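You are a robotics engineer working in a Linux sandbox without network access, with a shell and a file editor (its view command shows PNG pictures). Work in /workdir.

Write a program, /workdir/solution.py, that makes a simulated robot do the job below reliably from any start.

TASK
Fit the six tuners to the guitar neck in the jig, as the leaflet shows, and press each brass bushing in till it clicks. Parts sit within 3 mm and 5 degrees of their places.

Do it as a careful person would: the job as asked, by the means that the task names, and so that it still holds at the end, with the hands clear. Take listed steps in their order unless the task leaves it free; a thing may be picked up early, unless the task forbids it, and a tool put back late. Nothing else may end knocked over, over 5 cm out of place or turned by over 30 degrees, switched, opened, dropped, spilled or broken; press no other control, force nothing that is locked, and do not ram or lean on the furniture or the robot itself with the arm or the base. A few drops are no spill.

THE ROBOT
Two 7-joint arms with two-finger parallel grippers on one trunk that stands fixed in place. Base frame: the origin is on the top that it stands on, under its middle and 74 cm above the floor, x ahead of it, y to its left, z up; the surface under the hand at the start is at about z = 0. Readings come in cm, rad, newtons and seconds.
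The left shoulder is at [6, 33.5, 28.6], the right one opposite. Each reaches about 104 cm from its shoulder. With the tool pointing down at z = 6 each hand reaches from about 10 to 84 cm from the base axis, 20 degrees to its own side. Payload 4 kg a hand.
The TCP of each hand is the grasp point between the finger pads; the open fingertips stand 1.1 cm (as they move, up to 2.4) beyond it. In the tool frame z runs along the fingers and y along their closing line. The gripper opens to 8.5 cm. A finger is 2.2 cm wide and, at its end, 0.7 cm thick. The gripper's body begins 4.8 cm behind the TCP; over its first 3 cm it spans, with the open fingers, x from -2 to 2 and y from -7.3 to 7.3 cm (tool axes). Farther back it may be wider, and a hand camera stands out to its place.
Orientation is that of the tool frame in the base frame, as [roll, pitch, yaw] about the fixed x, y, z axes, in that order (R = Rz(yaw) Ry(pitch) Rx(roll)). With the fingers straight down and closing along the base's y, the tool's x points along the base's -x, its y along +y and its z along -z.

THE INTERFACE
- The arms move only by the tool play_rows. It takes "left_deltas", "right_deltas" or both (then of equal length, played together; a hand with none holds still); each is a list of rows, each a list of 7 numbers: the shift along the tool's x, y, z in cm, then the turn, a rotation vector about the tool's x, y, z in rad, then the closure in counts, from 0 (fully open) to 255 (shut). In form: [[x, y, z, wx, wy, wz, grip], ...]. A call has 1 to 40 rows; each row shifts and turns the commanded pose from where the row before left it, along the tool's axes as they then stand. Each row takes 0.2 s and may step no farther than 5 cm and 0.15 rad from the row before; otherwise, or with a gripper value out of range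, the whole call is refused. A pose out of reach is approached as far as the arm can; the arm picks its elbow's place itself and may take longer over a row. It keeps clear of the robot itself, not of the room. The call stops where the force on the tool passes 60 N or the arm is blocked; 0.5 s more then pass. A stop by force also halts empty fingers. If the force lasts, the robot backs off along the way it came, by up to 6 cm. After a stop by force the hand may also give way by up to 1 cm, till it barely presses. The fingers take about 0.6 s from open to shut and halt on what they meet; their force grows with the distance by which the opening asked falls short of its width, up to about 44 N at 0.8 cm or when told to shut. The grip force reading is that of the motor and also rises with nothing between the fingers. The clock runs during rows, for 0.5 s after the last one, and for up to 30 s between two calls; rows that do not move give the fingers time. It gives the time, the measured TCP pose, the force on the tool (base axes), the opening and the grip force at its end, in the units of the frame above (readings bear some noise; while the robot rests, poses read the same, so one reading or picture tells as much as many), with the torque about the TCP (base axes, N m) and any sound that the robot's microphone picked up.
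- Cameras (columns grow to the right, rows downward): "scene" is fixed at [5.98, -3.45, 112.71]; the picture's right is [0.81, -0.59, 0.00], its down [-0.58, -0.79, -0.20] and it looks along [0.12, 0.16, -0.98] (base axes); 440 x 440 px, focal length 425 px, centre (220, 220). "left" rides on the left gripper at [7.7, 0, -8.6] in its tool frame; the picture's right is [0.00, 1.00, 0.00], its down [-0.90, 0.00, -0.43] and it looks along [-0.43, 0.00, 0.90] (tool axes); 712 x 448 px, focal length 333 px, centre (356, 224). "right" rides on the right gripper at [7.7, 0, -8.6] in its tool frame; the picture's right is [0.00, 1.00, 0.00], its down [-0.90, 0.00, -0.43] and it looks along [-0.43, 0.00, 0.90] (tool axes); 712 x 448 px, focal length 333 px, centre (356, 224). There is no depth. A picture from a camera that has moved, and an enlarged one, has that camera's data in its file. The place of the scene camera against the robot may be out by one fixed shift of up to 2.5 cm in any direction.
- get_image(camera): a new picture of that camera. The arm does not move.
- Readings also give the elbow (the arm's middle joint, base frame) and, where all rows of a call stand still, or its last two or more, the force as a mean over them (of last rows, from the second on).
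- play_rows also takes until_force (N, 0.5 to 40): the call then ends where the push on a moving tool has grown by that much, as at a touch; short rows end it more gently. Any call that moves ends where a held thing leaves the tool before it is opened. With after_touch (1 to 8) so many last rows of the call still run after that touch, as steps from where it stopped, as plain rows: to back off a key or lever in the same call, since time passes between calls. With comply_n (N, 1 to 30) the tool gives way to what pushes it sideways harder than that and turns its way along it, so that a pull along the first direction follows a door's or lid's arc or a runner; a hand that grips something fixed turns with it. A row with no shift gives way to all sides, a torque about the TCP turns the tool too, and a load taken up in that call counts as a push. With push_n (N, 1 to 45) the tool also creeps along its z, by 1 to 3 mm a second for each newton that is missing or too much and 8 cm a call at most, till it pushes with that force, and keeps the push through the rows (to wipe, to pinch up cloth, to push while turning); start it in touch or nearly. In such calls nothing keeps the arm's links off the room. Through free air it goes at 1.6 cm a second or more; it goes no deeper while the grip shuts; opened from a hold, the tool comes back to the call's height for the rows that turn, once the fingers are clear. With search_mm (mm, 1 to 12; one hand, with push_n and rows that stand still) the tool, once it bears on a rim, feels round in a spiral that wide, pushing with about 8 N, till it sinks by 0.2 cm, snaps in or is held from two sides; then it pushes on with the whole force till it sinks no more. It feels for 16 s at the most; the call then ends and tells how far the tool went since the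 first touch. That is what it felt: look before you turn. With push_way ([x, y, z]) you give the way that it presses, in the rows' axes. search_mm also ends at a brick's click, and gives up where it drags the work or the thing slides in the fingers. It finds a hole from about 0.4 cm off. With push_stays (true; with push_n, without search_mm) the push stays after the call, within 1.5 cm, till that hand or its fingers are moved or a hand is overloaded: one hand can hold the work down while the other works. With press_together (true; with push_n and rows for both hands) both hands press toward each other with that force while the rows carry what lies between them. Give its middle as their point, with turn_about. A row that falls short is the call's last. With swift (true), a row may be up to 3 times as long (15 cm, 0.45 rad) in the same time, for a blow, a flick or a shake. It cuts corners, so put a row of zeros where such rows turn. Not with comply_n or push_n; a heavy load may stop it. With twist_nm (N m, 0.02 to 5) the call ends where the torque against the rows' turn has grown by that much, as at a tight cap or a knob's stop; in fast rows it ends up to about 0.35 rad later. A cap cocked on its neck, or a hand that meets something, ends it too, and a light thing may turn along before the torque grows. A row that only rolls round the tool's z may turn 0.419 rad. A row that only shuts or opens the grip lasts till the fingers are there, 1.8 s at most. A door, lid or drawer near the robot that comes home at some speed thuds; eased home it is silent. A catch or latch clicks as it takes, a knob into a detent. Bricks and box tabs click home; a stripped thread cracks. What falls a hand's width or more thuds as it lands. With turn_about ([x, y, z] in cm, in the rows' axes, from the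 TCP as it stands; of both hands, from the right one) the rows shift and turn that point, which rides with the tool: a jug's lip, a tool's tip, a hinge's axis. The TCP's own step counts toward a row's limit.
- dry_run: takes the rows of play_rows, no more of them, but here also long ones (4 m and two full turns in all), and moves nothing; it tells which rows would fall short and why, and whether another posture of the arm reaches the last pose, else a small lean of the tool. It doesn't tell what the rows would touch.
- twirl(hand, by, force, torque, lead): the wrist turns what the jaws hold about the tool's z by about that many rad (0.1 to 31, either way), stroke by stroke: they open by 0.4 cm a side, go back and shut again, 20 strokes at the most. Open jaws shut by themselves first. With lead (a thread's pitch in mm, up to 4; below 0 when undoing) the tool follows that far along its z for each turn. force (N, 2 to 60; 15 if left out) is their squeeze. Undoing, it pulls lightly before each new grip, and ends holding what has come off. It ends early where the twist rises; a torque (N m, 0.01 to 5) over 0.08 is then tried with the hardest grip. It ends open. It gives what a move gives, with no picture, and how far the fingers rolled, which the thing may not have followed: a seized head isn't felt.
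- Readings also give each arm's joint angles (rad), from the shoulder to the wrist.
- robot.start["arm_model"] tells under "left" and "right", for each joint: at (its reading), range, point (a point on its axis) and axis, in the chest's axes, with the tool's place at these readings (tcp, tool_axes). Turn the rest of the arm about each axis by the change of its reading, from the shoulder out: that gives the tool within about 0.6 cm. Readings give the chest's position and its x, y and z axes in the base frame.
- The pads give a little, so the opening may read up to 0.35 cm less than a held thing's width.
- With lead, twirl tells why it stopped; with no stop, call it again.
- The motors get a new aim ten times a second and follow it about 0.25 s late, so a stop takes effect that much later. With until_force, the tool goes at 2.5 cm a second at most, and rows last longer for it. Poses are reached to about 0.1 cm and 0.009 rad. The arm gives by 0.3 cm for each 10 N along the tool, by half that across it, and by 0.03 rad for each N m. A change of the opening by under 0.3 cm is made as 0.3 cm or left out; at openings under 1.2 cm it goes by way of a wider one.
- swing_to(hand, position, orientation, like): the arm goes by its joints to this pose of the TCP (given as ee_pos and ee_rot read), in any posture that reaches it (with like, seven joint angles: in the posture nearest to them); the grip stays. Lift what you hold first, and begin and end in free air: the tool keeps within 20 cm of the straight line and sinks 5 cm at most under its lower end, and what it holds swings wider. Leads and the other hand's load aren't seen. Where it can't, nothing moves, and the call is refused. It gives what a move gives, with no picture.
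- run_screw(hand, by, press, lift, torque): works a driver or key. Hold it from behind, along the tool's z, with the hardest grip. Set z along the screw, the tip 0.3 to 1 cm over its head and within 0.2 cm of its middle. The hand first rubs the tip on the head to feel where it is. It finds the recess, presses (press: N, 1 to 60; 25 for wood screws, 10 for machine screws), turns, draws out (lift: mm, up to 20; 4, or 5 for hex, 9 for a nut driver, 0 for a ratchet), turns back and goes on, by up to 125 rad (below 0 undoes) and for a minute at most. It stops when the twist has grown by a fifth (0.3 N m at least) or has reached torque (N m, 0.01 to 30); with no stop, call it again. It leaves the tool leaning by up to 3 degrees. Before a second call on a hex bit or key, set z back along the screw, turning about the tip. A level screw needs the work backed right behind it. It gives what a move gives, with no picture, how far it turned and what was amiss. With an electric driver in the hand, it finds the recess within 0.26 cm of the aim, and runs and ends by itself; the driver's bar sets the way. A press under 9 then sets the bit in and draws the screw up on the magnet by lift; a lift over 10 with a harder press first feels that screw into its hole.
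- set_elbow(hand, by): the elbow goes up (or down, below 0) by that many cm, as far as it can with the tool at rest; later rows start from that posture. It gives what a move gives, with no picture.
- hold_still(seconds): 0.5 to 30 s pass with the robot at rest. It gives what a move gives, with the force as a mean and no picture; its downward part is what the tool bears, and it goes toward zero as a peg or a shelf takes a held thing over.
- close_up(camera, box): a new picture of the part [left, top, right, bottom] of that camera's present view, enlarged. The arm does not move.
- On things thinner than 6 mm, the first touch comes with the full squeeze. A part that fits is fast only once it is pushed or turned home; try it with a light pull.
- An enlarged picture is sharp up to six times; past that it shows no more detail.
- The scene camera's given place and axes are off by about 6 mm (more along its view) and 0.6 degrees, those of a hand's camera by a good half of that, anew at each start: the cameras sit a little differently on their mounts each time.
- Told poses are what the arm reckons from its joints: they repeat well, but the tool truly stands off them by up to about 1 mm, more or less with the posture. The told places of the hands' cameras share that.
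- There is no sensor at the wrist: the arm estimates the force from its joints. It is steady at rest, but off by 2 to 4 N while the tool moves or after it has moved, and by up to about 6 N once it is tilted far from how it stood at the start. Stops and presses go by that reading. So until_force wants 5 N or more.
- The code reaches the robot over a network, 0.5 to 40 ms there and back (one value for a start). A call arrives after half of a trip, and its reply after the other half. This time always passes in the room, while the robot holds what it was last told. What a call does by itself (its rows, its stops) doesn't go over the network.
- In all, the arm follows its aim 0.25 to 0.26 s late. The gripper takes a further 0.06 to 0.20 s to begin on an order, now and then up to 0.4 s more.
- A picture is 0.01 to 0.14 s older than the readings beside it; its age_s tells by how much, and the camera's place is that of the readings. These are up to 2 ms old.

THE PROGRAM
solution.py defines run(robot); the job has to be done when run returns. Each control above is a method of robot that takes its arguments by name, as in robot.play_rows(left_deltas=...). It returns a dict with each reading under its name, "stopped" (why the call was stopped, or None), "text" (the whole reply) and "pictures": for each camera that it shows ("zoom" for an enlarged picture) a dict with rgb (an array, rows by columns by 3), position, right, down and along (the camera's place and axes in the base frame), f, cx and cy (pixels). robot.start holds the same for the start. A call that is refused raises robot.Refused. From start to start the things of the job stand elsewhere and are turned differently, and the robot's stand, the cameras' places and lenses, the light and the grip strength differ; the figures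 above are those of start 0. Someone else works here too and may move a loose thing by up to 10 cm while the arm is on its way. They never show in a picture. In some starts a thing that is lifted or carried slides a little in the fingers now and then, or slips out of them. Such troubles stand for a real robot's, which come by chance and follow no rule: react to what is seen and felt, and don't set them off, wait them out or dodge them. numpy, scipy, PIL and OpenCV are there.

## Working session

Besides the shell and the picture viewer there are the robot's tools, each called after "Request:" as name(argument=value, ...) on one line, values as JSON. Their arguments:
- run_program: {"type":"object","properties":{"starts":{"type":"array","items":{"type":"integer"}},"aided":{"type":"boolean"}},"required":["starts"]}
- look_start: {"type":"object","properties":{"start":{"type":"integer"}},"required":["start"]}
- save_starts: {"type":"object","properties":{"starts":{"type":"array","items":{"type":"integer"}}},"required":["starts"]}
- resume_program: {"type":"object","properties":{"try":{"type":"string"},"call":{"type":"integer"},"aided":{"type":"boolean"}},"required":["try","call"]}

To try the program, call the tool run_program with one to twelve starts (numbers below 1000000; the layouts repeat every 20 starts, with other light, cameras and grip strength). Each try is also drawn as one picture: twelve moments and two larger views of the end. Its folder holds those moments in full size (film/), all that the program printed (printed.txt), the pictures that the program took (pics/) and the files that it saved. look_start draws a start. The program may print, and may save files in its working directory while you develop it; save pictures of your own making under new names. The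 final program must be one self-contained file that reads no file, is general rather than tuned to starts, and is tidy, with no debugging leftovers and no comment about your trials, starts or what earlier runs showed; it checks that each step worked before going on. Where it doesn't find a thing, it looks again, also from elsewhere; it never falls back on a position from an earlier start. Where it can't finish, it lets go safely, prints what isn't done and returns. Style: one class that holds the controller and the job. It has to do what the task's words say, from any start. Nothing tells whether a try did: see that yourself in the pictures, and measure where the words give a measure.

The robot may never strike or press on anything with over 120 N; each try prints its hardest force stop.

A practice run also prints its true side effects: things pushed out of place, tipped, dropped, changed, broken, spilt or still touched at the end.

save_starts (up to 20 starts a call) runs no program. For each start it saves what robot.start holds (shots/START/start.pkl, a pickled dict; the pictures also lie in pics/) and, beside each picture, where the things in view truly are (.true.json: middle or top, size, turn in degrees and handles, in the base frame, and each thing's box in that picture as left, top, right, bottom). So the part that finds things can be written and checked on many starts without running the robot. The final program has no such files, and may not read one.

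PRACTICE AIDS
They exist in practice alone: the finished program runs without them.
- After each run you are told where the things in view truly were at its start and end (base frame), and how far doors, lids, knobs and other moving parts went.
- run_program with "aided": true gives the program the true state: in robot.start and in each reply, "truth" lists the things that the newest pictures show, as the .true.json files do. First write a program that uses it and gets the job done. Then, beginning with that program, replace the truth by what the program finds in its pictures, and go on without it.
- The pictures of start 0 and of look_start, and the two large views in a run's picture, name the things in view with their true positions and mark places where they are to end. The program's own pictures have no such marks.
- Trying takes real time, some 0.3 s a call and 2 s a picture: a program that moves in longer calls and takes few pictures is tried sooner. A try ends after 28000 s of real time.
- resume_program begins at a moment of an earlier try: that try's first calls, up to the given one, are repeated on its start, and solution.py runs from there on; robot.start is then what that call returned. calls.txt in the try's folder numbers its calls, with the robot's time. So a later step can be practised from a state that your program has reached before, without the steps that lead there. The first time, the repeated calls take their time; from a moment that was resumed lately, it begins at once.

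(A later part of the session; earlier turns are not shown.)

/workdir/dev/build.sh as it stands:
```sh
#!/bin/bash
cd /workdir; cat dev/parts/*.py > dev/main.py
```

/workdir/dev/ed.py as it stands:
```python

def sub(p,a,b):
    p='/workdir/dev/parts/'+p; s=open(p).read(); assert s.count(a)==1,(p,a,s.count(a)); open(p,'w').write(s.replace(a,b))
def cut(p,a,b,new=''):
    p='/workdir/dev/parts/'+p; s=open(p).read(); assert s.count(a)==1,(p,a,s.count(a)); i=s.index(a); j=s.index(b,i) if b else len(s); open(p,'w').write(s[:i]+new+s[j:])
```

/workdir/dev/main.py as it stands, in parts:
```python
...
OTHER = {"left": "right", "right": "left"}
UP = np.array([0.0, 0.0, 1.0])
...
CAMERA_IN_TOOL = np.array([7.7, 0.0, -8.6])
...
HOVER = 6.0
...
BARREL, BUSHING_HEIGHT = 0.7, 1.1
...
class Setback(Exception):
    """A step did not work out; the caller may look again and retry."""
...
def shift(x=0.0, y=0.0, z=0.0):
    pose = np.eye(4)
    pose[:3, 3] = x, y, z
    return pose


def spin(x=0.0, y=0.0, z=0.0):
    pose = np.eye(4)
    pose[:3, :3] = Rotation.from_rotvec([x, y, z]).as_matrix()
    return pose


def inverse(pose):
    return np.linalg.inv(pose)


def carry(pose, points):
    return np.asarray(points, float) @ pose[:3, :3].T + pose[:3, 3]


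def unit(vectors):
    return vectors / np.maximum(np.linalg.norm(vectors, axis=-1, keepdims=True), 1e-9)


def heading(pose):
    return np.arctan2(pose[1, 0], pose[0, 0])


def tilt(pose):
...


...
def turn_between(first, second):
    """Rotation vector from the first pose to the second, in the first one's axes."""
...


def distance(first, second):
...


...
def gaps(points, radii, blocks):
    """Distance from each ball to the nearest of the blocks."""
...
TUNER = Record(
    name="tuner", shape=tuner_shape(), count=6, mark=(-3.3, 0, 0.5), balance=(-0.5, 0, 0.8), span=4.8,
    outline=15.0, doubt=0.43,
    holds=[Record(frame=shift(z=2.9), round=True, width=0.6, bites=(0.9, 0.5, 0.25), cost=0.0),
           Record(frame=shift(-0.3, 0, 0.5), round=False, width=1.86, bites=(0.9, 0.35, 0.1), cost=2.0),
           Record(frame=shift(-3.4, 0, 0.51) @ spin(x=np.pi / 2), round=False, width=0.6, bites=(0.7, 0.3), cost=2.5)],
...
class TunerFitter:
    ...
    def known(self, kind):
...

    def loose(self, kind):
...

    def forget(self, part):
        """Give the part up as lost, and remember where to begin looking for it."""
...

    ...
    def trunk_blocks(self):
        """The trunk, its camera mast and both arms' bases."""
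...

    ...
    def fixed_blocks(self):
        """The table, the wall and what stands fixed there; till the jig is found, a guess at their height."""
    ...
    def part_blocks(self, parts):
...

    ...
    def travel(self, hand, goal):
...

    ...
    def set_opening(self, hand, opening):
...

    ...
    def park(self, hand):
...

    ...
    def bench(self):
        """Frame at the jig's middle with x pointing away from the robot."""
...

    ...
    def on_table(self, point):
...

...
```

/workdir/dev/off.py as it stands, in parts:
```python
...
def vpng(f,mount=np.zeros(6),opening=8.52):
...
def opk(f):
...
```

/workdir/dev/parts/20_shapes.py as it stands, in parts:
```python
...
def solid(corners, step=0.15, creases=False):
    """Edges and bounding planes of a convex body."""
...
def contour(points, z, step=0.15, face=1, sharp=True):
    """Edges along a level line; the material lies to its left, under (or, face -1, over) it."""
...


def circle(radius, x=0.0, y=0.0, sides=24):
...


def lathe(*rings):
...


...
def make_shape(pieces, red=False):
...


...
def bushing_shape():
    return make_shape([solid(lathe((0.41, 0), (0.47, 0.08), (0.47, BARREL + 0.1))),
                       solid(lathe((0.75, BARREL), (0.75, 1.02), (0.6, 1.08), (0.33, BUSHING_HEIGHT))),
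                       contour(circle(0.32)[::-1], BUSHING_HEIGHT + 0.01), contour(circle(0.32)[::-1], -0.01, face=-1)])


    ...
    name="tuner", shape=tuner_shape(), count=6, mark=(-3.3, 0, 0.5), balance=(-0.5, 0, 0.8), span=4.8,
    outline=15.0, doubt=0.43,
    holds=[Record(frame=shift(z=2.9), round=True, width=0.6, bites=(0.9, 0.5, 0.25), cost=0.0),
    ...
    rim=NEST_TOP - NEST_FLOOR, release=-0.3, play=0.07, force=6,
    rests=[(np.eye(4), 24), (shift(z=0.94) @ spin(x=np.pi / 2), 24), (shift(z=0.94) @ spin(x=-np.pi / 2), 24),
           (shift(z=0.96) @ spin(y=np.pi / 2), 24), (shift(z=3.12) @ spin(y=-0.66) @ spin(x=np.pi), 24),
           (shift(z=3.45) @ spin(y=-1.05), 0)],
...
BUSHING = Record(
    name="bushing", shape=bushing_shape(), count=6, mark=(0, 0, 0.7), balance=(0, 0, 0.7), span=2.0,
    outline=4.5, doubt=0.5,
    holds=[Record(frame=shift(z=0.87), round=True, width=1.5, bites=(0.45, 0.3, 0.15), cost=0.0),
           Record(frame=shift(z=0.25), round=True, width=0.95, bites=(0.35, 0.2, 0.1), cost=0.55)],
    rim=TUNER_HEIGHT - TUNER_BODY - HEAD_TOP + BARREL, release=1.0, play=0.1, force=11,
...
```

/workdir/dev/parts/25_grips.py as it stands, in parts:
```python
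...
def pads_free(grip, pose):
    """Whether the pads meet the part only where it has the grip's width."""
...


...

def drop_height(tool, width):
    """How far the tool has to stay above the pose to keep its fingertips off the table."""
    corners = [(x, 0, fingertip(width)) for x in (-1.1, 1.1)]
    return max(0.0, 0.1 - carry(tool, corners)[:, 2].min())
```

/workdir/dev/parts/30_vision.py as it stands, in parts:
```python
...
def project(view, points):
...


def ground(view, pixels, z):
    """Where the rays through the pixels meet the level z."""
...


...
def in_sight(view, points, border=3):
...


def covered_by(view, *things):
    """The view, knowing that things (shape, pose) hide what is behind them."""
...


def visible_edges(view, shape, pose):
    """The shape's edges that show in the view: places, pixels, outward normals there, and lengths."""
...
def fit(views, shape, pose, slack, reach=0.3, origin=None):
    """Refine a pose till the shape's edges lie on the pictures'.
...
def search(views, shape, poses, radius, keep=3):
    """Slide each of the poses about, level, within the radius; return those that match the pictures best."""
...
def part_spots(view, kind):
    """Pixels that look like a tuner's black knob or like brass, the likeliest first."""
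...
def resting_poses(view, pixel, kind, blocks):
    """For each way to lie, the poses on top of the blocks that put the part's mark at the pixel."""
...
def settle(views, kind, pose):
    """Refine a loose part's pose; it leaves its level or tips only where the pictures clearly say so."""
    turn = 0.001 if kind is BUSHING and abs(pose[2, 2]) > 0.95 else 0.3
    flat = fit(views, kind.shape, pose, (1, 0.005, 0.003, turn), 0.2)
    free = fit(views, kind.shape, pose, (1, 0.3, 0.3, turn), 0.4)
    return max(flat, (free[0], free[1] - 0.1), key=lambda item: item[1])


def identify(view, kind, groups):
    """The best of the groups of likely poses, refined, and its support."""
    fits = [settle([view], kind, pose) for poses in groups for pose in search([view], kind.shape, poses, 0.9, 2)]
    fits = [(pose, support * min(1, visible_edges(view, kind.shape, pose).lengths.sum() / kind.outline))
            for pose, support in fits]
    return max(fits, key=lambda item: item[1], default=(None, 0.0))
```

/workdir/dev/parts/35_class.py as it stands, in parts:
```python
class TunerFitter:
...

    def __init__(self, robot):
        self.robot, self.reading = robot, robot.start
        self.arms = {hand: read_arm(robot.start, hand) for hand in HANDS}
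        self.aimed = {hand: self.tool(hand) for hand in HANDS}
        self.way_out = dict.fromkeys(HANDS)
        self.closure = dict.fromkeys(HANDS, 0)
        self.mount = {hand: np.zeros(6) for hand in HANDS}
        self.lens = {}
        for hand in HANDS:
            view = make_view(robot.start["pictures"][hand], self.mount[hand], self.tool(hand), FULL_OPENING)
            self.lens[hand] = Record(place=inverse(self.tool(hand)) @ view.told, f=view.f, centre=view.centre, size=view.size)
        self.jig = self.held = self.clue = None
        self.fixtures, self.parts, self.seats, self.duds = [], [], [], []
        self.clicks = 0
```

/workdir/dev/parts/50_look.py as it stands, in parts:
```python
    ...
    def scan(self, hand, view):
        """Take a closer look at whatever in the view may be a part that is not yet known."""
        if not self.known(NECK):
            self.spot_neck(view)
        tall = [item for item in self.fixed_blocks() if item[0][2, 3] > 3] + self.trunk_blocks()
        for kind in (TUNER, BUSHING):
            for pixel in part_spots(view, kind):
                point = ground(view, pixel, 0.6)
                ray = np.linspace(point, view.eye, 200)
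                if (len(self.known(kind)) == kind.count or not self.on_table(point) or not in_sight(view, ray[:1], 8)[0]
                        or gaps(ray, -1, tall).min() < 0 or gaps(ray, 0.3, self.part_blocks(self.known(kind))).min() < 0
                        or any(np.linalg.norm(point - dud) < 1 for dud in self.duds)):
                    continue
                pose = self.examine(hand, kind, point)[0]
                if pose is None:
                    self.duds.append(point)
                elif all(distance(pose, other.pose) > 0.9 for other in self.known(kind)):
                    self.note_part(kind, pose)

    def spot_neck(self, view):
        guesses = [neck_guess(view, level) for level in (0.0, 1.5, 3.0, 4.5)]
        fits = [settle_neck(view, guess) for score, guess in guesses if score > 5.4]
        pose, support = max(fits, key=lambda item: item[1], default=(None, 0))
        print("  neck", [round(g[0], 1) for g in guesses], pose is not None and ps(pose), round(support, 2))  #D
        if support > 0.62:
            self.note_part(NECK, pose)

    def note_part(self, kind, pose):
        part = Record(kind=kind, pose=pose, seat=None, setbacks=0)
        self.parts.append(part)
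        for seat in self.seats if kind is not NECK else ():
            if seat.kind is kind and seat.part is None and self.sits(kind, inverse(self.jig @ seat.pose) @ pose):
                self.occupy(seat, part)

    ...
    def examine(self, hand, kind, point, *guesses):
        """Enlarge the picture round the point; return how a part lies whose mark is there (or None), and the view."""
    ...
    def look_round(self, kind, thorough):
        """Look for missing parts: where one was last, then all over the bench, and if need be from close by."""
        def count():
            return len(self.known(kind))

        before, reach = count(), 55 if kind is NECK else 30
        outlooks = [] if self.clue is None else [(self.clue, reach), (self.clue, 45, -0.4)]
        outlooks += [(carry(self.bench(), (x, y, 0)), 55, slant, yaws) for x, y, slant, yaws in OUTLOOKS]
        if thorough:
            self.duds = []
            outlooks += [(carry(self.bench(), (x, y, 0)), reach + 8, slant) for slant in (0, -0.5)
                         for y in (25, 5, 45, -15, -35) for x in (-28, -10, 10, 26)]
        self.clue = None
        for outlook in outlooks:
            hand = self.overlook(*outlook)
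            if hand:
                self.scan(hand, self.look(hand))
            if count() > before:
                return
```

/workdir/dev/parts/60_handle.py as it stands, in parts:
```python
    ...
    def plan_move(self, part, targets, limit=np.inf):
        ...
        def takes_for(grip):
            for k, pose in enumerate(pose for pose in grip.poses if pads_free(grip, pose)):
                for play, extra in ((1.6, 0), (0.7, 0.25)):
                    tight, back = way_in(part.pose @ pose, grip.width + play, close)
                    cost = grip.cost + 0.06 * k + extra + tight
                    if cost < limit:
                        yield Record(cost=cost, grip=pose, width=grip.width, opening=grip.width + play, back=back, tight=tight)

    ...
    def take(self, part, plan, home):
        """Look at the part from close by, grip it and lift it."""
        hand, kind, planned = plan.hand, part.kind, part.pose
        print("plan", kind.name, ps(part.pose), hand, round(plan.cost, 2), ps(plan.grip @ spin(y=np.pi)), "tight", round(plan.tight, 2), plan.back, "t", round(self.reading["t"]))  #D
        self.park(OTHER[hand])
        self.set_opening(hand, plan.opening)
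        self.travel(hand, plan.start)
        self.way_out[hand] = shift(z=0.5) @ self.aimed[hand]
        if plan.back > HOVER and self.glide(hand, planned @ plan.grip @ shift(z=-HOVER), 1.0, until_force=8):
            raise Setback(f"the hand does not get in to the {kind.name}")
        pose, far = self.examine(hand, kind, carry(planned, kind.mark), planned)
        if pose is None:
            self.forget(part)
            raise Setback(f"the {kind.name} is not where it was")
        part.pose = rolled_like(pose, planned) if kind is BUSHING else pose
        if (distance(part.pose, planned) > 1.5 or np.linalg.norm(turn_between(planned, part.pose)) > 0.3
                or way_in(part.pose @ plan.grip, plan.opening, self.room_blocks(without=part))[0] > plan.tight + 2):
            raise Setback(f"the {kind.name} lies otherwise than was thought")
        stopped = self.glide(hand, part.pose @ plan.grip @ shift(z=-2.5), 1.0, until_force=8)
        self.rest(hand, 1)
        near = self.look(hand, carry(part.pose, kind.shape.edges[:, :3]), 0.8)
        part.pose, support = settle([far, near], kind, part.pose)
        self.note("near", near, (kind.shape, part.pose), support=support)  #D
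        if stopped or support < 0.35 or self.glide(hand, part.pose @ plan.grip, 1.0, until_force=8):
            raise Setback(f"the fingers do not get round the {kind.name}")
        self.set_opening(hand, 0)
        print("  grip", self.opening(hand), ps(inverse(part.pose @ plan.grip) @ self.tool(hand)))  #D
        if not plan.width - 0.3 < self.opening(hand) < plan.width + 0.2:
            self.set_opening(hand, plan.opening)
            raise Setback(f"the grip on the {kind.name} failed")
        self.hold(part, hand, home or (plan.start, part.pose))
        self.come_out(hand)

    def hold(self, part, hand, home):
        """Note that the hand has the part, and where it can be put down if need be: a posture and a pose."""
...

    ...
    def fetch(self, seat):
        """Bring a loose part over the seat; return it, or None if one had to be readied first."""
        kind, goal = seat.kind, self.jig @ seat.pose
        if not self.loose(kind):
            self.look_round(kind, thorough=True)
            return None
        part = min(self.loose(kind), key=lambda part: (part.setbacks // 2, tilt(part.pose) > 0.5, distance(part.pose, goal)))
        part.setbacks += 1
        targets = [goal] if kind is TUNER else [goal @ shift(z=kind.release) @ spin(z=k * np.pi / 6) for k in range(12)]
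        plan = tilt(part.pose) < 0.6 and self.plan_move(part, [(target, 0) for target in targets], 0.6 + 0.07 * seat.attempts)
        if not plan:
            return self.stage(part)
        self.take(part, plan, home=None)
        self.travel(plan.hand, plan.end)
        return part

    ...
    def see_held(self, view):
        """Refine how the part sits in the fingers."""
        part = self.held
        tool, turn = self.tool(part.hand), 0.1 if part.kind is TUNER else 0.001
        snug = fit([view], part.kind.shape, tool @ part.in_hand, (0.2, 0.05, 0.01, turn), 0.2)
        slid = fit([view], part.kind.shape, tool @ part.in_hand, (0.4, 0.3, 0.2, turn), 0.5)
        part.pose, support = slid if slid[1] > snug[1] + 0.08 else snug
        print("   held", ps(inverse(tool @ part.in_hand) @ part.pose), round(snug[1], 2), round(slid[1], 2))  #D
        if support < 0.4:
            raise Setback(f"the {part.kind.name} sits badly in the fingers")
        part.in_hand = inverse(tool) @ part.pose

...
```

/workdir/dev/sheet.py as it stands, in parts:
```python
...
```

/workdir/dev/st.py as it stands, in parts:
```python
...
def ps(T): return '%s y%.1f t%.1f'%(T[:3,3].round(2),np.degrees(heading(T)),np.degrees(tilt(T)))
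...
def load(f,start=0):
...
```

View /tmp/a.png

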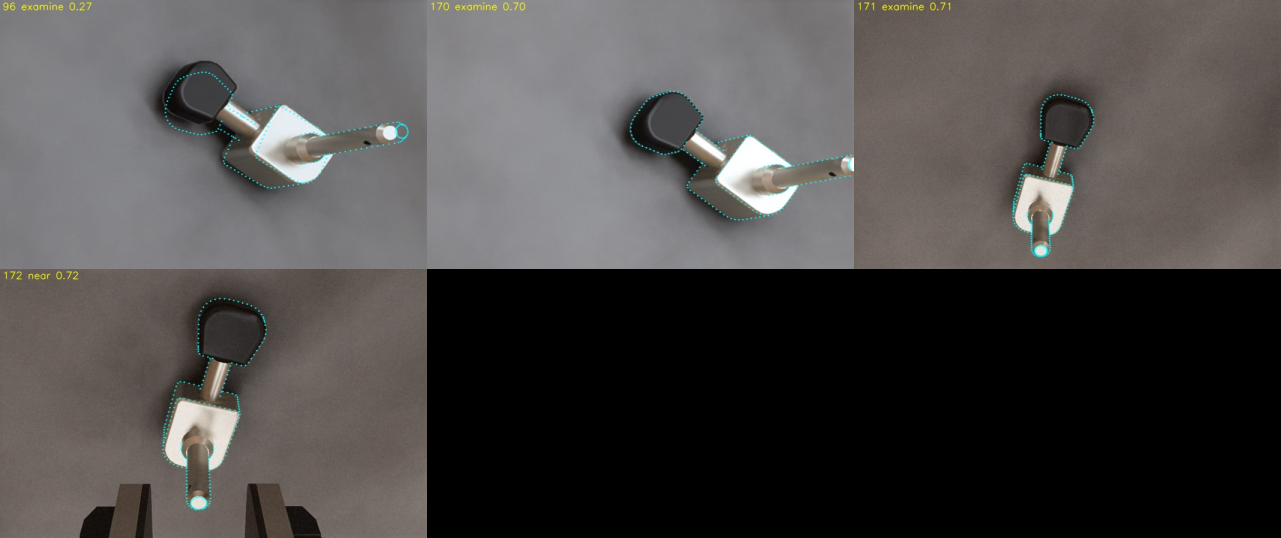

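```bash
cd /workdir; cat > /tmp/a.py <<'E'
from st import *
import off
j=load('/workdir/runs/032_start3/t0323.state',3)
print([(i.margin,ps(inverse(j.bench())@i.pose)) for i in j.fixtures])
tall = [item for item in j.fixed_blocks() if item[0][2, 3] > 3] + j.trunk_blocks()
for f in ('305_right','311_left','392_right','352_right'):
    view=off.vpng(f'/workdir/runs/032_start3/pics/{f}.png',j.mount[f[4:]])
    for pixel in part_spots(view,TUNER):
        point=ground(view,pixel,.6)
        if np.linalg.norm(point-(-.3,14.4,.6))<3:
            ray=np.linspace(point,view.eye,200)
            print(f,point,j.on_table(point),in_sight(view,ray[:1],8),[gaps(ray,-1,[t]).min().round(1) for t in tall], carry(inverse(j.bench()),point))
E
dev/pd /tmp/a.py | head -40
```

```text
[(0.4, '[23.45  6.39  0.  ] y1.9 t0.0'), (0.4, '[23.6  55.02  0.  ] y-0.5 t0.0'), (0.4, '[ 23.23 -40.95   0.  ] y-0.1 t0.0'), (0.0, '[-10.2    3.17   0.  ] y89.9 t0.0')]
305_right [ 0.005 14.084  0.6  ] True [ True] [np.float64(50.1), np.float64(40.5), np.float64(45.9), np.float64(51.5), np.float64(31.3), np.float64(77.7), np.float64(83.4), np.float64(9.1), np.float64(9.1), np.float64(8.9), np.float64(51.0), np.float64(14.9), np.float64(35.2)] [-7.127 54.012  0.6  ]
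311_left [ 0.431 14.59   0.6  ] True [ True] [np.float64(33.1), np.float64(35.6), np.float64(36.3), np.float64(35.7), np.float64(21.3), np.float64(72.1), np.float64(77.6), np.float64(10.6), np.float64(13.0), np.float64(14.5), np.float64(54.2), np.float64(11.4), np.float64(42.9)] [-6.468 54.067  0.6  ]
392_right [ 0.554 14.033  0.6  ] True [ True] [np.float64(44.0), np.float64(35.1), np.float64(36.8), np.float64(40.1), np.float64(27.4), np.float64(59.1), np.float64(64.7), np.float64(8.8), np.float64(7.1), np.float64(10.8), np.float64(59.8), np.float64(14.7), np.float64(33.1)] [-6.775 53.587  0.6  ]
352_right [ 0.498 13.95   0.6  ] True [ True] [np.float64(44.0), np.float64(32.3), np.float64(35.5), np.float64(40.6), np.float64(28.4), np.float64(42.9), np.float64(47.4), np.float64(7.6), np.float64(5.3), np.float64(10.4), np.float64(66.4), np.float64(14.8), np.float64(29.3)] [-6.874 53.568  0.6  ]
```

```bash
cd /workdir; sed -n 300,316p runs/032_start3/calls.txt | cut -c1-200; cat > /tmp/a.py <<'E'
from st import *
import off
j=load('/workdir/runs/032_start3/t0323.state',3)
print(j.duds, [(p.kind.name,ps(p.pose)) for p in j.parts])
view=off.vpng(f'/workdir/runs/032_start3/pics/305_right.png',j.mount['right'])
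point=np.array([0.005,14.084,.6]); ray=np.linspace(point,view.eye,200)
print(gaps(ray, 0.3, j.part_blocks(j.known(TUNER))).min())
E
dev/pd /tmp/a.py; sed -n '/state t0323/,+8p' runs/032_start3/log.txt
```

```text
300 587.9 s swing_to
301 590.0 s swing_to
302 590.0 s get_image
303 596.9 s swing_to
304 600.6 s swing_to
305 603.3 s swing_to
306 606.1 s swing_to
307 606.9 s swing_to
308 616.0 s swing_to
309 616.0 s get_image
310 619.3 s swing_to
311 622.8 s swing_to
312 622.8 s get_image
313 622.8 s close_up
314 624.2 s close_up
315 628.6 s swing_to
316 632.4 s swing_to
[array([45.445, 30.053,  0.6  ]), array([ 44.658, -41.756,   0.6  ]), array([ 44.079, -40.289,   0.6  ])] [('neck', '[35.19  7.12 -0.  ] y134.7 t0.0'), ('bushing', '[60.66 -8.43 -0.  ] y0.0 t0.0'), ('tuner', '[26.85 -5.75  2.  ] y45.1 t0.0'), ('tuner', '[21.46  0.18  2.  ] y45.1 t0.0'), ('bushing', '[ 23.28 -10.26  -0.  ] y0.0 t0.0'), ('bushing', '[11.07 -0.73 -0.  ] y0.0 t0.0'), ('bushing', '[ 27.29 -25.94  -0.  ] y0.0 t0.0'), ('bushing', '[ 28.3  -34.84  -0.  ] y0.0 t0.0'), ('tuner', '[27.04  0.12  2.  ] y-134.9 t0.0'), ('tuner', '[24.15 -2.78  2.  ] y45.1 t0.0'), ('tuner', '[30.01 -2.56  2.  ] y-134.9 t0.0')]
22.557636398768967
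  state t0323 t 323.6
  43 examine [45.29 30.49  3.12] y-117.3 t142.1 0.27
  44 examine [46.67 32.31  3.12] y59.9 t142.2 0.22
  45 examine [ 45.01 -39.9    0.96] y86.3 t90.1 0.19
  46 examine [-3.17 15.37 -0.  ] y158.9 t0.0 0.38
  47 examine [35.83  3.13  1.2 ] y-46.5 t0.0 0.19
  48 examine [30.23  8.03  2.16] y63.0 t90.0 0.19
  49 examine [33.84  5.35  0.  ] y130.8 t0.0 0.2
  50 examine [35.36 11.92  2.34] y136.0 t90.1 0.2
```

```bash
cd /workdir; cat > /tmp/a.py <<'E'
import re,glob,collections,numpy as np
ex=[];near=[];held=[];conf=[]
for d in sorted(glob.glob('/workdir/runs/03[12]*')):
    kind=None; prev=''
    for l in open(d+'/log.txt'):
        if l.startswith('plan'): kind=l.split()[1]
        m=re.match(r'\s+(\d+) (examine|near|confirm|seat) .* (\S+)$',l)
        if m:
            tag=m[2]
            if tag=='examine' and not prev.startswith('plan'): tag='scan'
            ex.append((kind if tag!='scan' else '',tag,float(m[3])))
        m=re.match(r'\s+held .* (\S+) (\S+)$',l)
        if m: ex.append((kind,'held',max(float(m[1]),float(m[2])-.08)))
        prev=l
g=collections.defaultdict(list)
for k,t,s in ex: g[k,t].append(s)
for k,v in sorted(g.items()): print(k,len(v),np.histogram(v,np.arange(.1,1.01,.05))[0])
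print(np.arange(.1,1.01,.05).round(2))
E
python3 /tmp/a.py; cd runs/032_start3;  python3 ../../dev/sheet.py /tmp/a.png 4 0.5 o046.jpg o059.jpg o067.jpg o077.jpg o087.jpg o092.jpg o100.jpg o113.jpg o124.jpg o129.jpg o166.jpg o167.jpg ../032_start4/o102.jpg ../032_start4/o104.jpg ../032_start4/o105.jpg o130.jpg
```

```text
('', 'scan') 453 [11 61 62 65 49 26  8  3  1  5 14 28 45 42 18  6  9  0]
('bushing', 'confirm') 52 [ 0  0  0  0  0  0  0  0 10 14 15  8  3  2  0  0  0  0]
('bushing', 'examine') 109 [ 0  0  0  0  1  7  0  0  3  0  0  0 16 26 31 21  1  0]
('bushing', 'held') 107 [ 0  0  0  0  1  0  0  3  0  0  5 11 18 32 24 11  2  0]
('bushing', 'near') 86 [ 0  0  0  0  0  2  1  0  0  0  1  4 11 28 31  8  0  0]
('bushing', 'seat') 159 [ 0  0  0  0  0  0  0  1  1  5 13 50 46 31 11  1  0  0]
('neck', 'confirm') 54 [ 0  0  0  0  0  0  0  0  0  0  1  8 21 24  0  0  0  0]
('tuner', 'confirm') 59 [ 0  0  0  0  0  0  0  0  0  0  2 14 20 20  3  0  0  0]
('tuner', 'examine') 66 [ 0  0  0  0  0  0  0  0  0  0  0 10 28 16 12  0  0  0]
('tuner', 'held') 118 [ 0  0  0  0  0  0  0  0  0  0  0  0 12 49 42 15  0  0]
('tuner', 'near') 66 [ 0  0  0  0  0  0  0  0  0  0  2  9 28 19  8  0  0  0]
('tuner', 'seat') 177 [ 0  0  0  0  0  0  0  0  1 19 47 51 46 13  0  0  0  0]
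[0.1  0.15 0.2  0.25 0.3  0.35 0.4  0.45 0.5  0.55 0.6  0.65 0.7  0.75
 0.8  0.85 0.9  0.95 1.  ]
```

View /tmp/a.png

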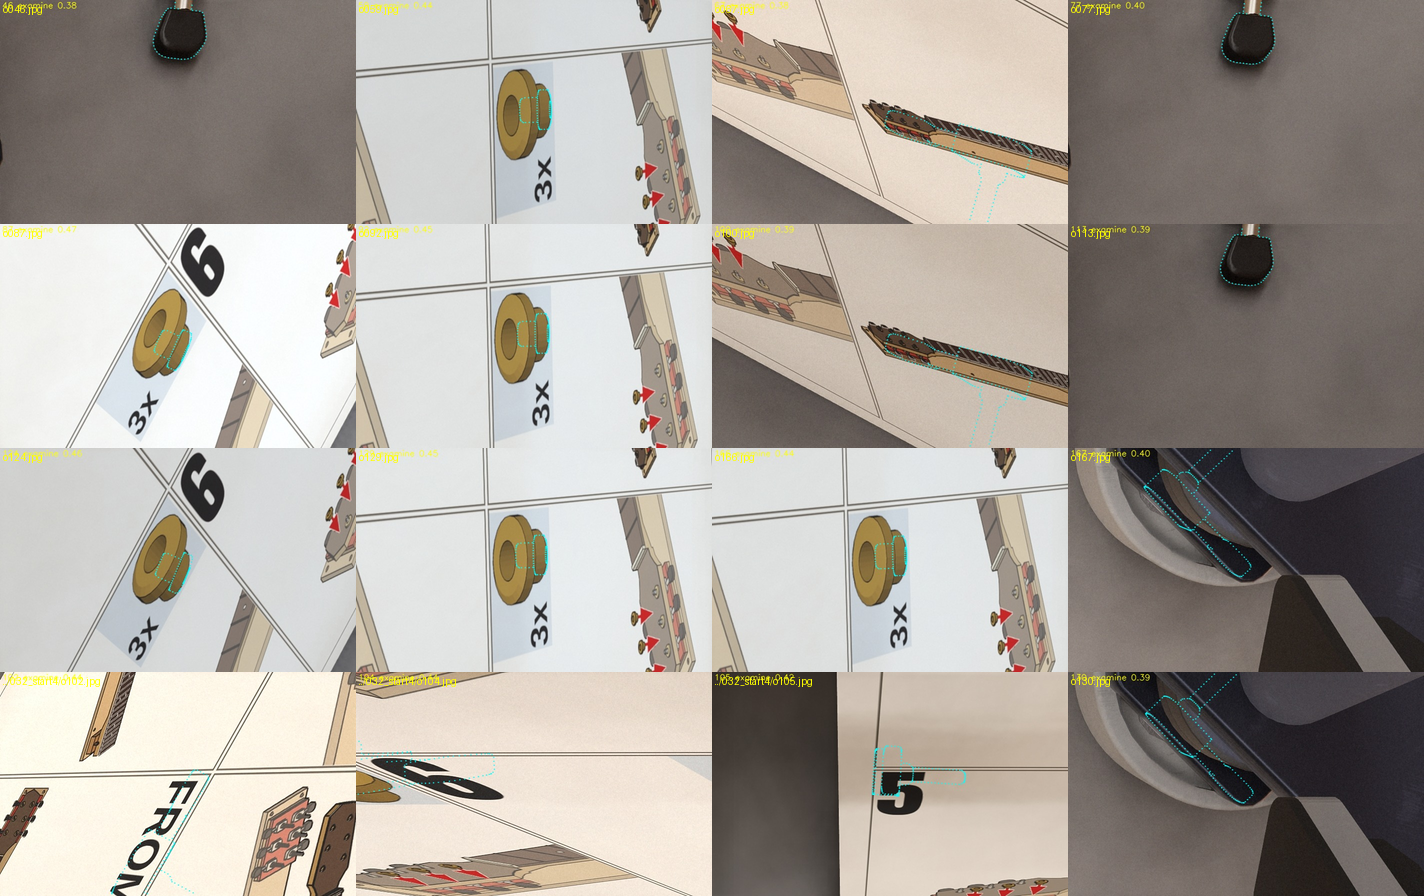

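```bash
cd /workdir; cat > /tmp/e.py <<'E'
from ed import *
cut('50_look.py','        tall = [item','    def spot_neck','''        tall = [item for item in self.fixed_blocks() if item[0][2, 3] > 3] + self.trunk_blocks()
        view = covered_by(view, *((item.shape, item.pose) for item in self.fixtures if item.margin < 1))
        for kind in (TUNER, BUSHING):
            for pixel in part_spots(view, kind):
                point = ground(view, pixel, 0.6)
                ray = np.linspace(point, view.eye, 200)
                eyes = [eye for dud, eye in self.duds if np.linalg.norm(point - dud) < 1]
                if (len(self.known(kind)) == kind.count or not self.on_table(point) or not in_sight(view, ray[:1], 8)[0]
                        or gaps(ray, -1, tall).min() < 0 or gaps(ray, 0.3, self.part_blocks(self.known(kind))).min() < 0
                        or len(eyes) > 3 or any(np.linalg.norm(view.eye - eye) < 5 for eye in eyes)):
                    continue
                pose = self.examine(hand, kind, point)[0]
                if pose is None:
                    self.duds.append((point, view.eye))
                elif all(distance(pose, other.pose) > 0.9 for other in self.known(kind)):
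                    self.note_part(kind, pose)

''')
sub('50_look.py','pose=pose, seat=None, setbacks=0)','pose=pose, seat=None)')
sub('50_look.py','for y in (25, 5, 45, -15, -35)','for y in (25, 5, 50, -15, -38)')
sub('35_class.py','''        self.fixtures, self.parts, self.seats, self.duds = [], [], [], []
''','''        self.fixtures, self.parts, self.seats, self.duds, self.failed = [], [], [], [], []
''')
sub('20_shapes.py','outline=15.0, doubt=0.43','outline=15.0, doubt=0.45')
sub('20_shapes.py','outline=4.5, doubt=0.5,','outline=4.5, doubt=0.55,')
sub('25_grips.py','def drop_height','''def in_view(tool, point, blocks):
    """Whether the hand's camera sees the point as the hand comes in to the pose."""
    eyes = carry(tool, [CAMERA_IN_TOOL - back * UP for back in (2.5, HOVER)])
    return gaps(np.linspace(point, eyes[0], 14)[1:], 0, blocks).min() > 0 < gaps(np.linspace(point, eyes[1], 18)[1:], 0, blocks).min()


def drop_height''')
cut('25_grips.py','    eyes = carry(tool','def drop_height','''    eyes = carry(tool, [CAMERA_IN_TOOL - back * UP for back in (2.5, HOVER)])
    return gaps(np.linspace([point, point], eyes, 17)[1:], 0, blocks).min() > 0


''')
sub('60_handle.py','''            for k, pose in enumerate(pose for pose in grip.poses if pads_free(grip, pose)):
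''','''            tool = part.pose @ grip.poses[0]
            if not in_view(tool, carry(part.pose, part.kind.balance), close):
                return
            failures = sum(distance(tool, old) < 2 and np.linalg.norm(turn_between(tool, old)) < 0.4 for old in self.failed)
            for k, pose in enumerate(pose for pose in grip.poses if pads_free(grip, pose)):
''')
sub('60_handle.py','cost = grip.cost + 0.06 * k + extra + tight','cost = grip.cost + 0.06 * k + extra + tight + 0.5 * failures ** 2')
sub('60_handle.py','''        self.park(OTHER[hand])
        self.set_opening(hand, plan.opening)
        self.travel(hand, plan.start)
''','''        self.failed.append(planned @ plan.grip)
        self.park(OTHER[hand])
        self.set_opening(hand, plan.opening)
        self.travel(hand, plan.start)
''')
sub('60_handle.py','''        self.hold(part, hand, home or (plan.start, part.pose))
''','''        self.failed.pop()
        self.hold(part, hand, home or (plan.start, part.pose))
''')
sub('60_handle.py','''        if stopped or support < 0.35 or self.glide''','''        if support < 0.48:
            self.forget(part)
            raise Setback(f"the {kind.name} has moved")
        if stopped or self.glide''')
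sub('60_handle.py','''            self.forget(part)
            raise Setback(f"there is no way''','''            self.failed += [part.pose] * 2
            self.forget(part)
            raise Setback(f"there is no way''')
sub('60_handle.py','''        part = min(self.loose(kind), key=lambda part: (part.setbacks // 2, tilt(part.pose) > 0.5, distance(part.pose, goal)))
        part.setbacks += 1
''','''        part = min(self.loose(kind), key=lambda part: (sum(distance(part.pose, old) < 5 for old in self.failed) // 2,
                                                       tilt(part.pose) > 0.5, distance(part.pose, goal)))
''')
sub('60_handle.py','''        if support < 0.4:
            raise Setback(f"the {part.kind.name} sits badly''','''        if support < 0.52:
            raise Setback(f"the {part.kind.name} sits badly''')
sub('30_vision.py','''    return max(flat, (free[0], free[1] - 0.1), key=lambda item: item[1])


def identify''','''    sunk = np.subtract(*(carry(pose, kind.shape.edges[:, :3])[:, 2].min() for pose in (flat[0], free[0])))
    return max(flat, (free[0], free[1] - 0.1 - max(0, sunk - 0.05)), key=lambda item: item[1])


def identify''')
E
dev/pd /tmp/e.py; sh dev/build.sh
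cat > /tmp/a.py <<'E'
from off import *
import re
extra=make_shape([solid(lathe((0.41, 0), (0.47, 0.08), (0.47, BARREL + 0.1))),
                       solid(lathe((0.75, BARREL), (0.75, 1.02), (0.6, 1.08), (0.33, BUSHING_HEIGHT))),
                       contour(circle(0.32)[::-1], BUSHING_HEIGHT + 0.01), contour(circle(0.32)[::-1], -0.01, face=-1),contour(circle(0.45), -0.01, face=-1)])
K=Record(**{**vars(BUSHING),'shape':extra})
n=0
for d in sorted(glob.glob('/workdir/runs/03[12]*')):
  for f in sorted(glob.glob(d+'/o*.pk')):
    w,poses,tag=pickle.load(open(f,'rb'))
    if tag!='examine' or not poses: continue
    p=poses[0]
    if not (abs(p[2,2])>.99 and abs(heading(p))<.01): continue
    v,_=opk(f); c=carry(p,(0,0,.55)); ang=np.degrees(np.arccos(unit(v.eye-c)[2]))
    if ang>15: continue
    r=[]
    for q in (shift(*c)@shift(z=-.55),shift(*c)@spin(x=np.pi)@shift(z=-.55)):
        pp,s=fit([v],extra,q,(1,.005,.003,.001),.2); r+= [s,visible_edges(v,extra,pp).lengths.sum()]
    print(f[14:],round(ang),round(np.degrees(tilt(p))),np.round(r,2))
E
dev/pd /tmp/a.py | head -50
```

```text
031_start0/o010.pk 9 0 [ 0.81  7.26  0.44 12.19]
031_start0/o012.pk 5 0 [ 0.93  7.1   0.52 11.86]
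031_start0/o072.pk 14 0 [ 0.8   7.38  0.46 12.33]
031_start0/o106.pk 5 180 [ 0.8   6.76  0.81 11.28]
031_start11/o002.pk 6 0 [ 0.92  7.14  0.51 11.93]
031_start11/o004.pk 10 0 [ 0.84  7.19  0.51 12.08]
031_start11/o103.pk 1 0 [ 0.92  6.76  0.48 12.57]
031_start16/o097.pk 8 0 [ 0.85  7.17  0.46 12.01]
031_start5/o012.pk 13 0 [ 0.76  6.86  0.42 11.42]
031_start5/o014.pk 12 0 [ 0.76  6.85  0.46 11.4 ]
032_start1/o007.pk 8 0 [ 0.71  6.79  0.4  11.37]
032_start3/o008.pk 12 0 [ 0.72  6.84  0.43 11.39]
032_start3/o219.pk 9 0 [ 0.89  6.85  0.45 11.49]
032_start4/o044.pk 13 0 [ 0.25  6.86  0.22 11.44]
032_start4/o165.pk 0 0 [ 0.93  6.7   0.79 12.47]
032_start4/o178.pk 14 180 [ 0.6   6.85  0.78 11.54]
032_start4/o180.pk 0 0 [ 0.93  6.7   0.79 12.47]
032_start4/o183.pk 0 0 [ 0.92  6.7   0.8  12.47]
032_start4/o187.pk 14 180 [ 0.6   6.85  0.78 11.54]
032_start4/o189.pk 0 0 [ 0.92  6.7   0.79 12.47]
032_start4/o193.pk 14 180 [ 0.59  6.85  0.79 11.54]
032_start4/o195.pk 0 0 [ 0.93  6.7   0.79 12.47]
032_start6/o003.pk 15 0 [ 0.76  6.93  0.4  11.56]
032_start6/o012.pk 11 0 [ 0.69  6.83  0.4  11.34]
032_start6/o104.pk 14 180 [ 0.49  6.86  0.72 11.55]
032_start6/o105.pk 1 0 [ 0.94  6.7   0.5  11.63]
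032_start7/o009.pk 8 0 [ 0.75  6.8   0.37 11.38]
032_start7/o010.pk 8 0 [ 0.73  6.8   0.43 11.25]
032_start8/o095.pk 13 0 [ 0.81  6.76  0.47 11.37]
```

```bash
cd /workdir; cat > /tmp/e.py <<'E'
from ed import *
sub('20_shapes.py','''                       contour(circle(0.32)[::-1], BUSHING_HEIGHT + 0.01), contour(circle(0.32)[::-1], -0.01, face=-1)])''',
'''                       contour(circle(0.32)[::-1], BUSHING_HEIGHT + 0.01), contour(circle(0.32)[::-1], -0.01, face=-1),
                       contour(circle(0.45), -0.01, face=-1)])''')
cut('30_vision.py','def identify',None,'''def identify(view, kind, groups):
    """The best of the groups of likely poses, refined, and its support; a pose that explains more edges counts for more."""
    fits = [settle([view], kind, pose) for poses in groups for pose in search([view], kind.shape, poses, 1.1, 2)]
    fits = [(pose, support, visible_edges(view, kind.shape, pose).lengths.sum()) for pose, support in fits]
    pose, support, length = max(fits, key=lambda item: item[1] * np.sqrt(item[2]), default=(None, 0.0, 0.0))
    return pose, support * min(1, length / kind.outline)


''')
sub('20_shapes.py','''rests=[(np.eye(4), 24), (shift(z=0.94) @ spin(x=np.pi / 2), 24), (shift(z=0.94) @ spin(x=-np.pi / 2), 24),
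           (shift(z=0.96) @ spin(y=np.pi / 2), 24)''','''rests=[(np.eye(4), 36), (shift(z=0.94) @ spin(x=np.pi / 2), 36), (shift(z=0.94) @ spin(x=-np.pi / 2), 36),
           (shift(z=0.96) @ spin(y=np.pi / 2), 24)''')
E
dev/pd /tmp/e.py; sh dev/build.sh
cat > /tmp/a.py <<'E'
from st import *
from off import opk
import re
for d,st,ns in (('032_start3',3,(96,170,171)),('031_start5',5,(36,38,55,59)),('032_start4',4,(157,165,166,167,178,44)),('032_start6',6,(114,118,120,121,122))):
    j=load(sorted(glob.glob(f'/workdir/runs/{d}/*.state'))[0],st)
    for n in ns:
        v,p=opk(f'/workdir/runs/{d}/o{n:03d}.pk'); kind=TUNER if st in(3,5) else BUSHING
        px=project(v,carry(p[0],kind.mark)) if n not in (36,38,55,59) else v.size/2
        t=time.time(); pose,s=identify(v,kind,list(resting_poses(v,px,kind,j.fixed_blocks()))); print(d,n,ps(p[0]),'->',ps(pose),round(s,2),round(time.time()-t,1))
E
dev/pd /tmp/a.py
```

```text
032_start3 96 [-3.36 15.46  0.11] y168.3 t6.6 -> [-3.55 15.41 -0.  ] y158.8 t0.1 0.72 2.1
032_start3 170 [-3.55 15.44 -0.  ] y158.8 t0.1 -> [-3.55 15.44 -0.  ] y158.8 t0.1 0.7 2.1
032_start3 171 [-3.09 15.48  0.  ] y158.9 t0.1 -> [-3.09 15.48  0.  ] y158.9 t0.1 0.71 2.2
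031_start5 36 [23.12 20.55  3.15] y76.1 t141.1 -> [22.36 17.6   0.97] y-79.9 t90.2 0.64 2.1
031_start5 38 [26.42 20.04 -0.  ] y2.3 t0.1 -> [22.28 17.44  0.96] y-159.7 t90.1 0.7 2.2
031_start5 55 [22.38 20.8   3.15] y89.7 t141.0 -> [22.4  17.59  0.96] y-165.8 t90.1 0.73 2.1
031_start5 59 [20.43 18.19  3.15] y-174.7 t141.0 -> [22.39 17.6   0.96] y-62.4 t90.1 0.67 2.1
032_start4 157 [20.1   6.98  1.25] y119.9 t67.0 -> [20.1   6.98  1.25] y119.7 t67.0 0.79 0.5
032_start4 165 [24.98 -6.83 -0.  ] y-0.0 t0.0 -> [24.98 -6.83  1.1 ] y-0.0 t180.0 0.79 0.3
032_start4 166 [25.02 -6.82  1.1 ] y-0.0 t180.0 -> [25.01 -6.82  1.1 ] y-0.0 t180.0 0.7 0.3
032_start4 167 [32.15 -5.53  6.55] y1.6 t90.0 -> [22.86 -6.38  0.75] y3.4 t90.0 0.51 0.3
032_start4 178 [24.96 -6.83  1.1 ] y0.0 t179.9 -> [24.96 -6.83  1.1 ] y0.0 t179.9 0.78 0.3
032_start4 44 [47.37 25.62 -0.  ] y0.2 t0.0 -> [47.02 25.62  1.1 ] y0.0 t180.0 0.3 0.3
032_start6 114 [ 36.   -32.1    0.75] y-58.9 t90.0 -> [ 36.   -32.1    0.75] y-58.9 t90.0 0.85 0.3
032_start6 118 [ 38.24 -52.03   0.75] y-179.8 t90.0 -> [ 38.24 -52.03   0.75] y-179.8 t90.0 0.87 0.3
032_start6 120 [ 27.38 -49.64   0.75] y-20.0 t90.0 -> [ 27.37 -49.64   0.75] y-19.8 t90.0 0.62 0.3
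032_start6 121 [ 27.17 -49.94   0.45] y-15.4 t67.0 -> [ 27.17 -49.94   0.45] y-15.4 t67.0 0.79 0.3
032_start6 122 [ 27.18 -49.96   0.45] y-15.0 t67.0 -> [ 27.19 -49.96   0.45] y-15.4 t67.0 0.81 0.3
```

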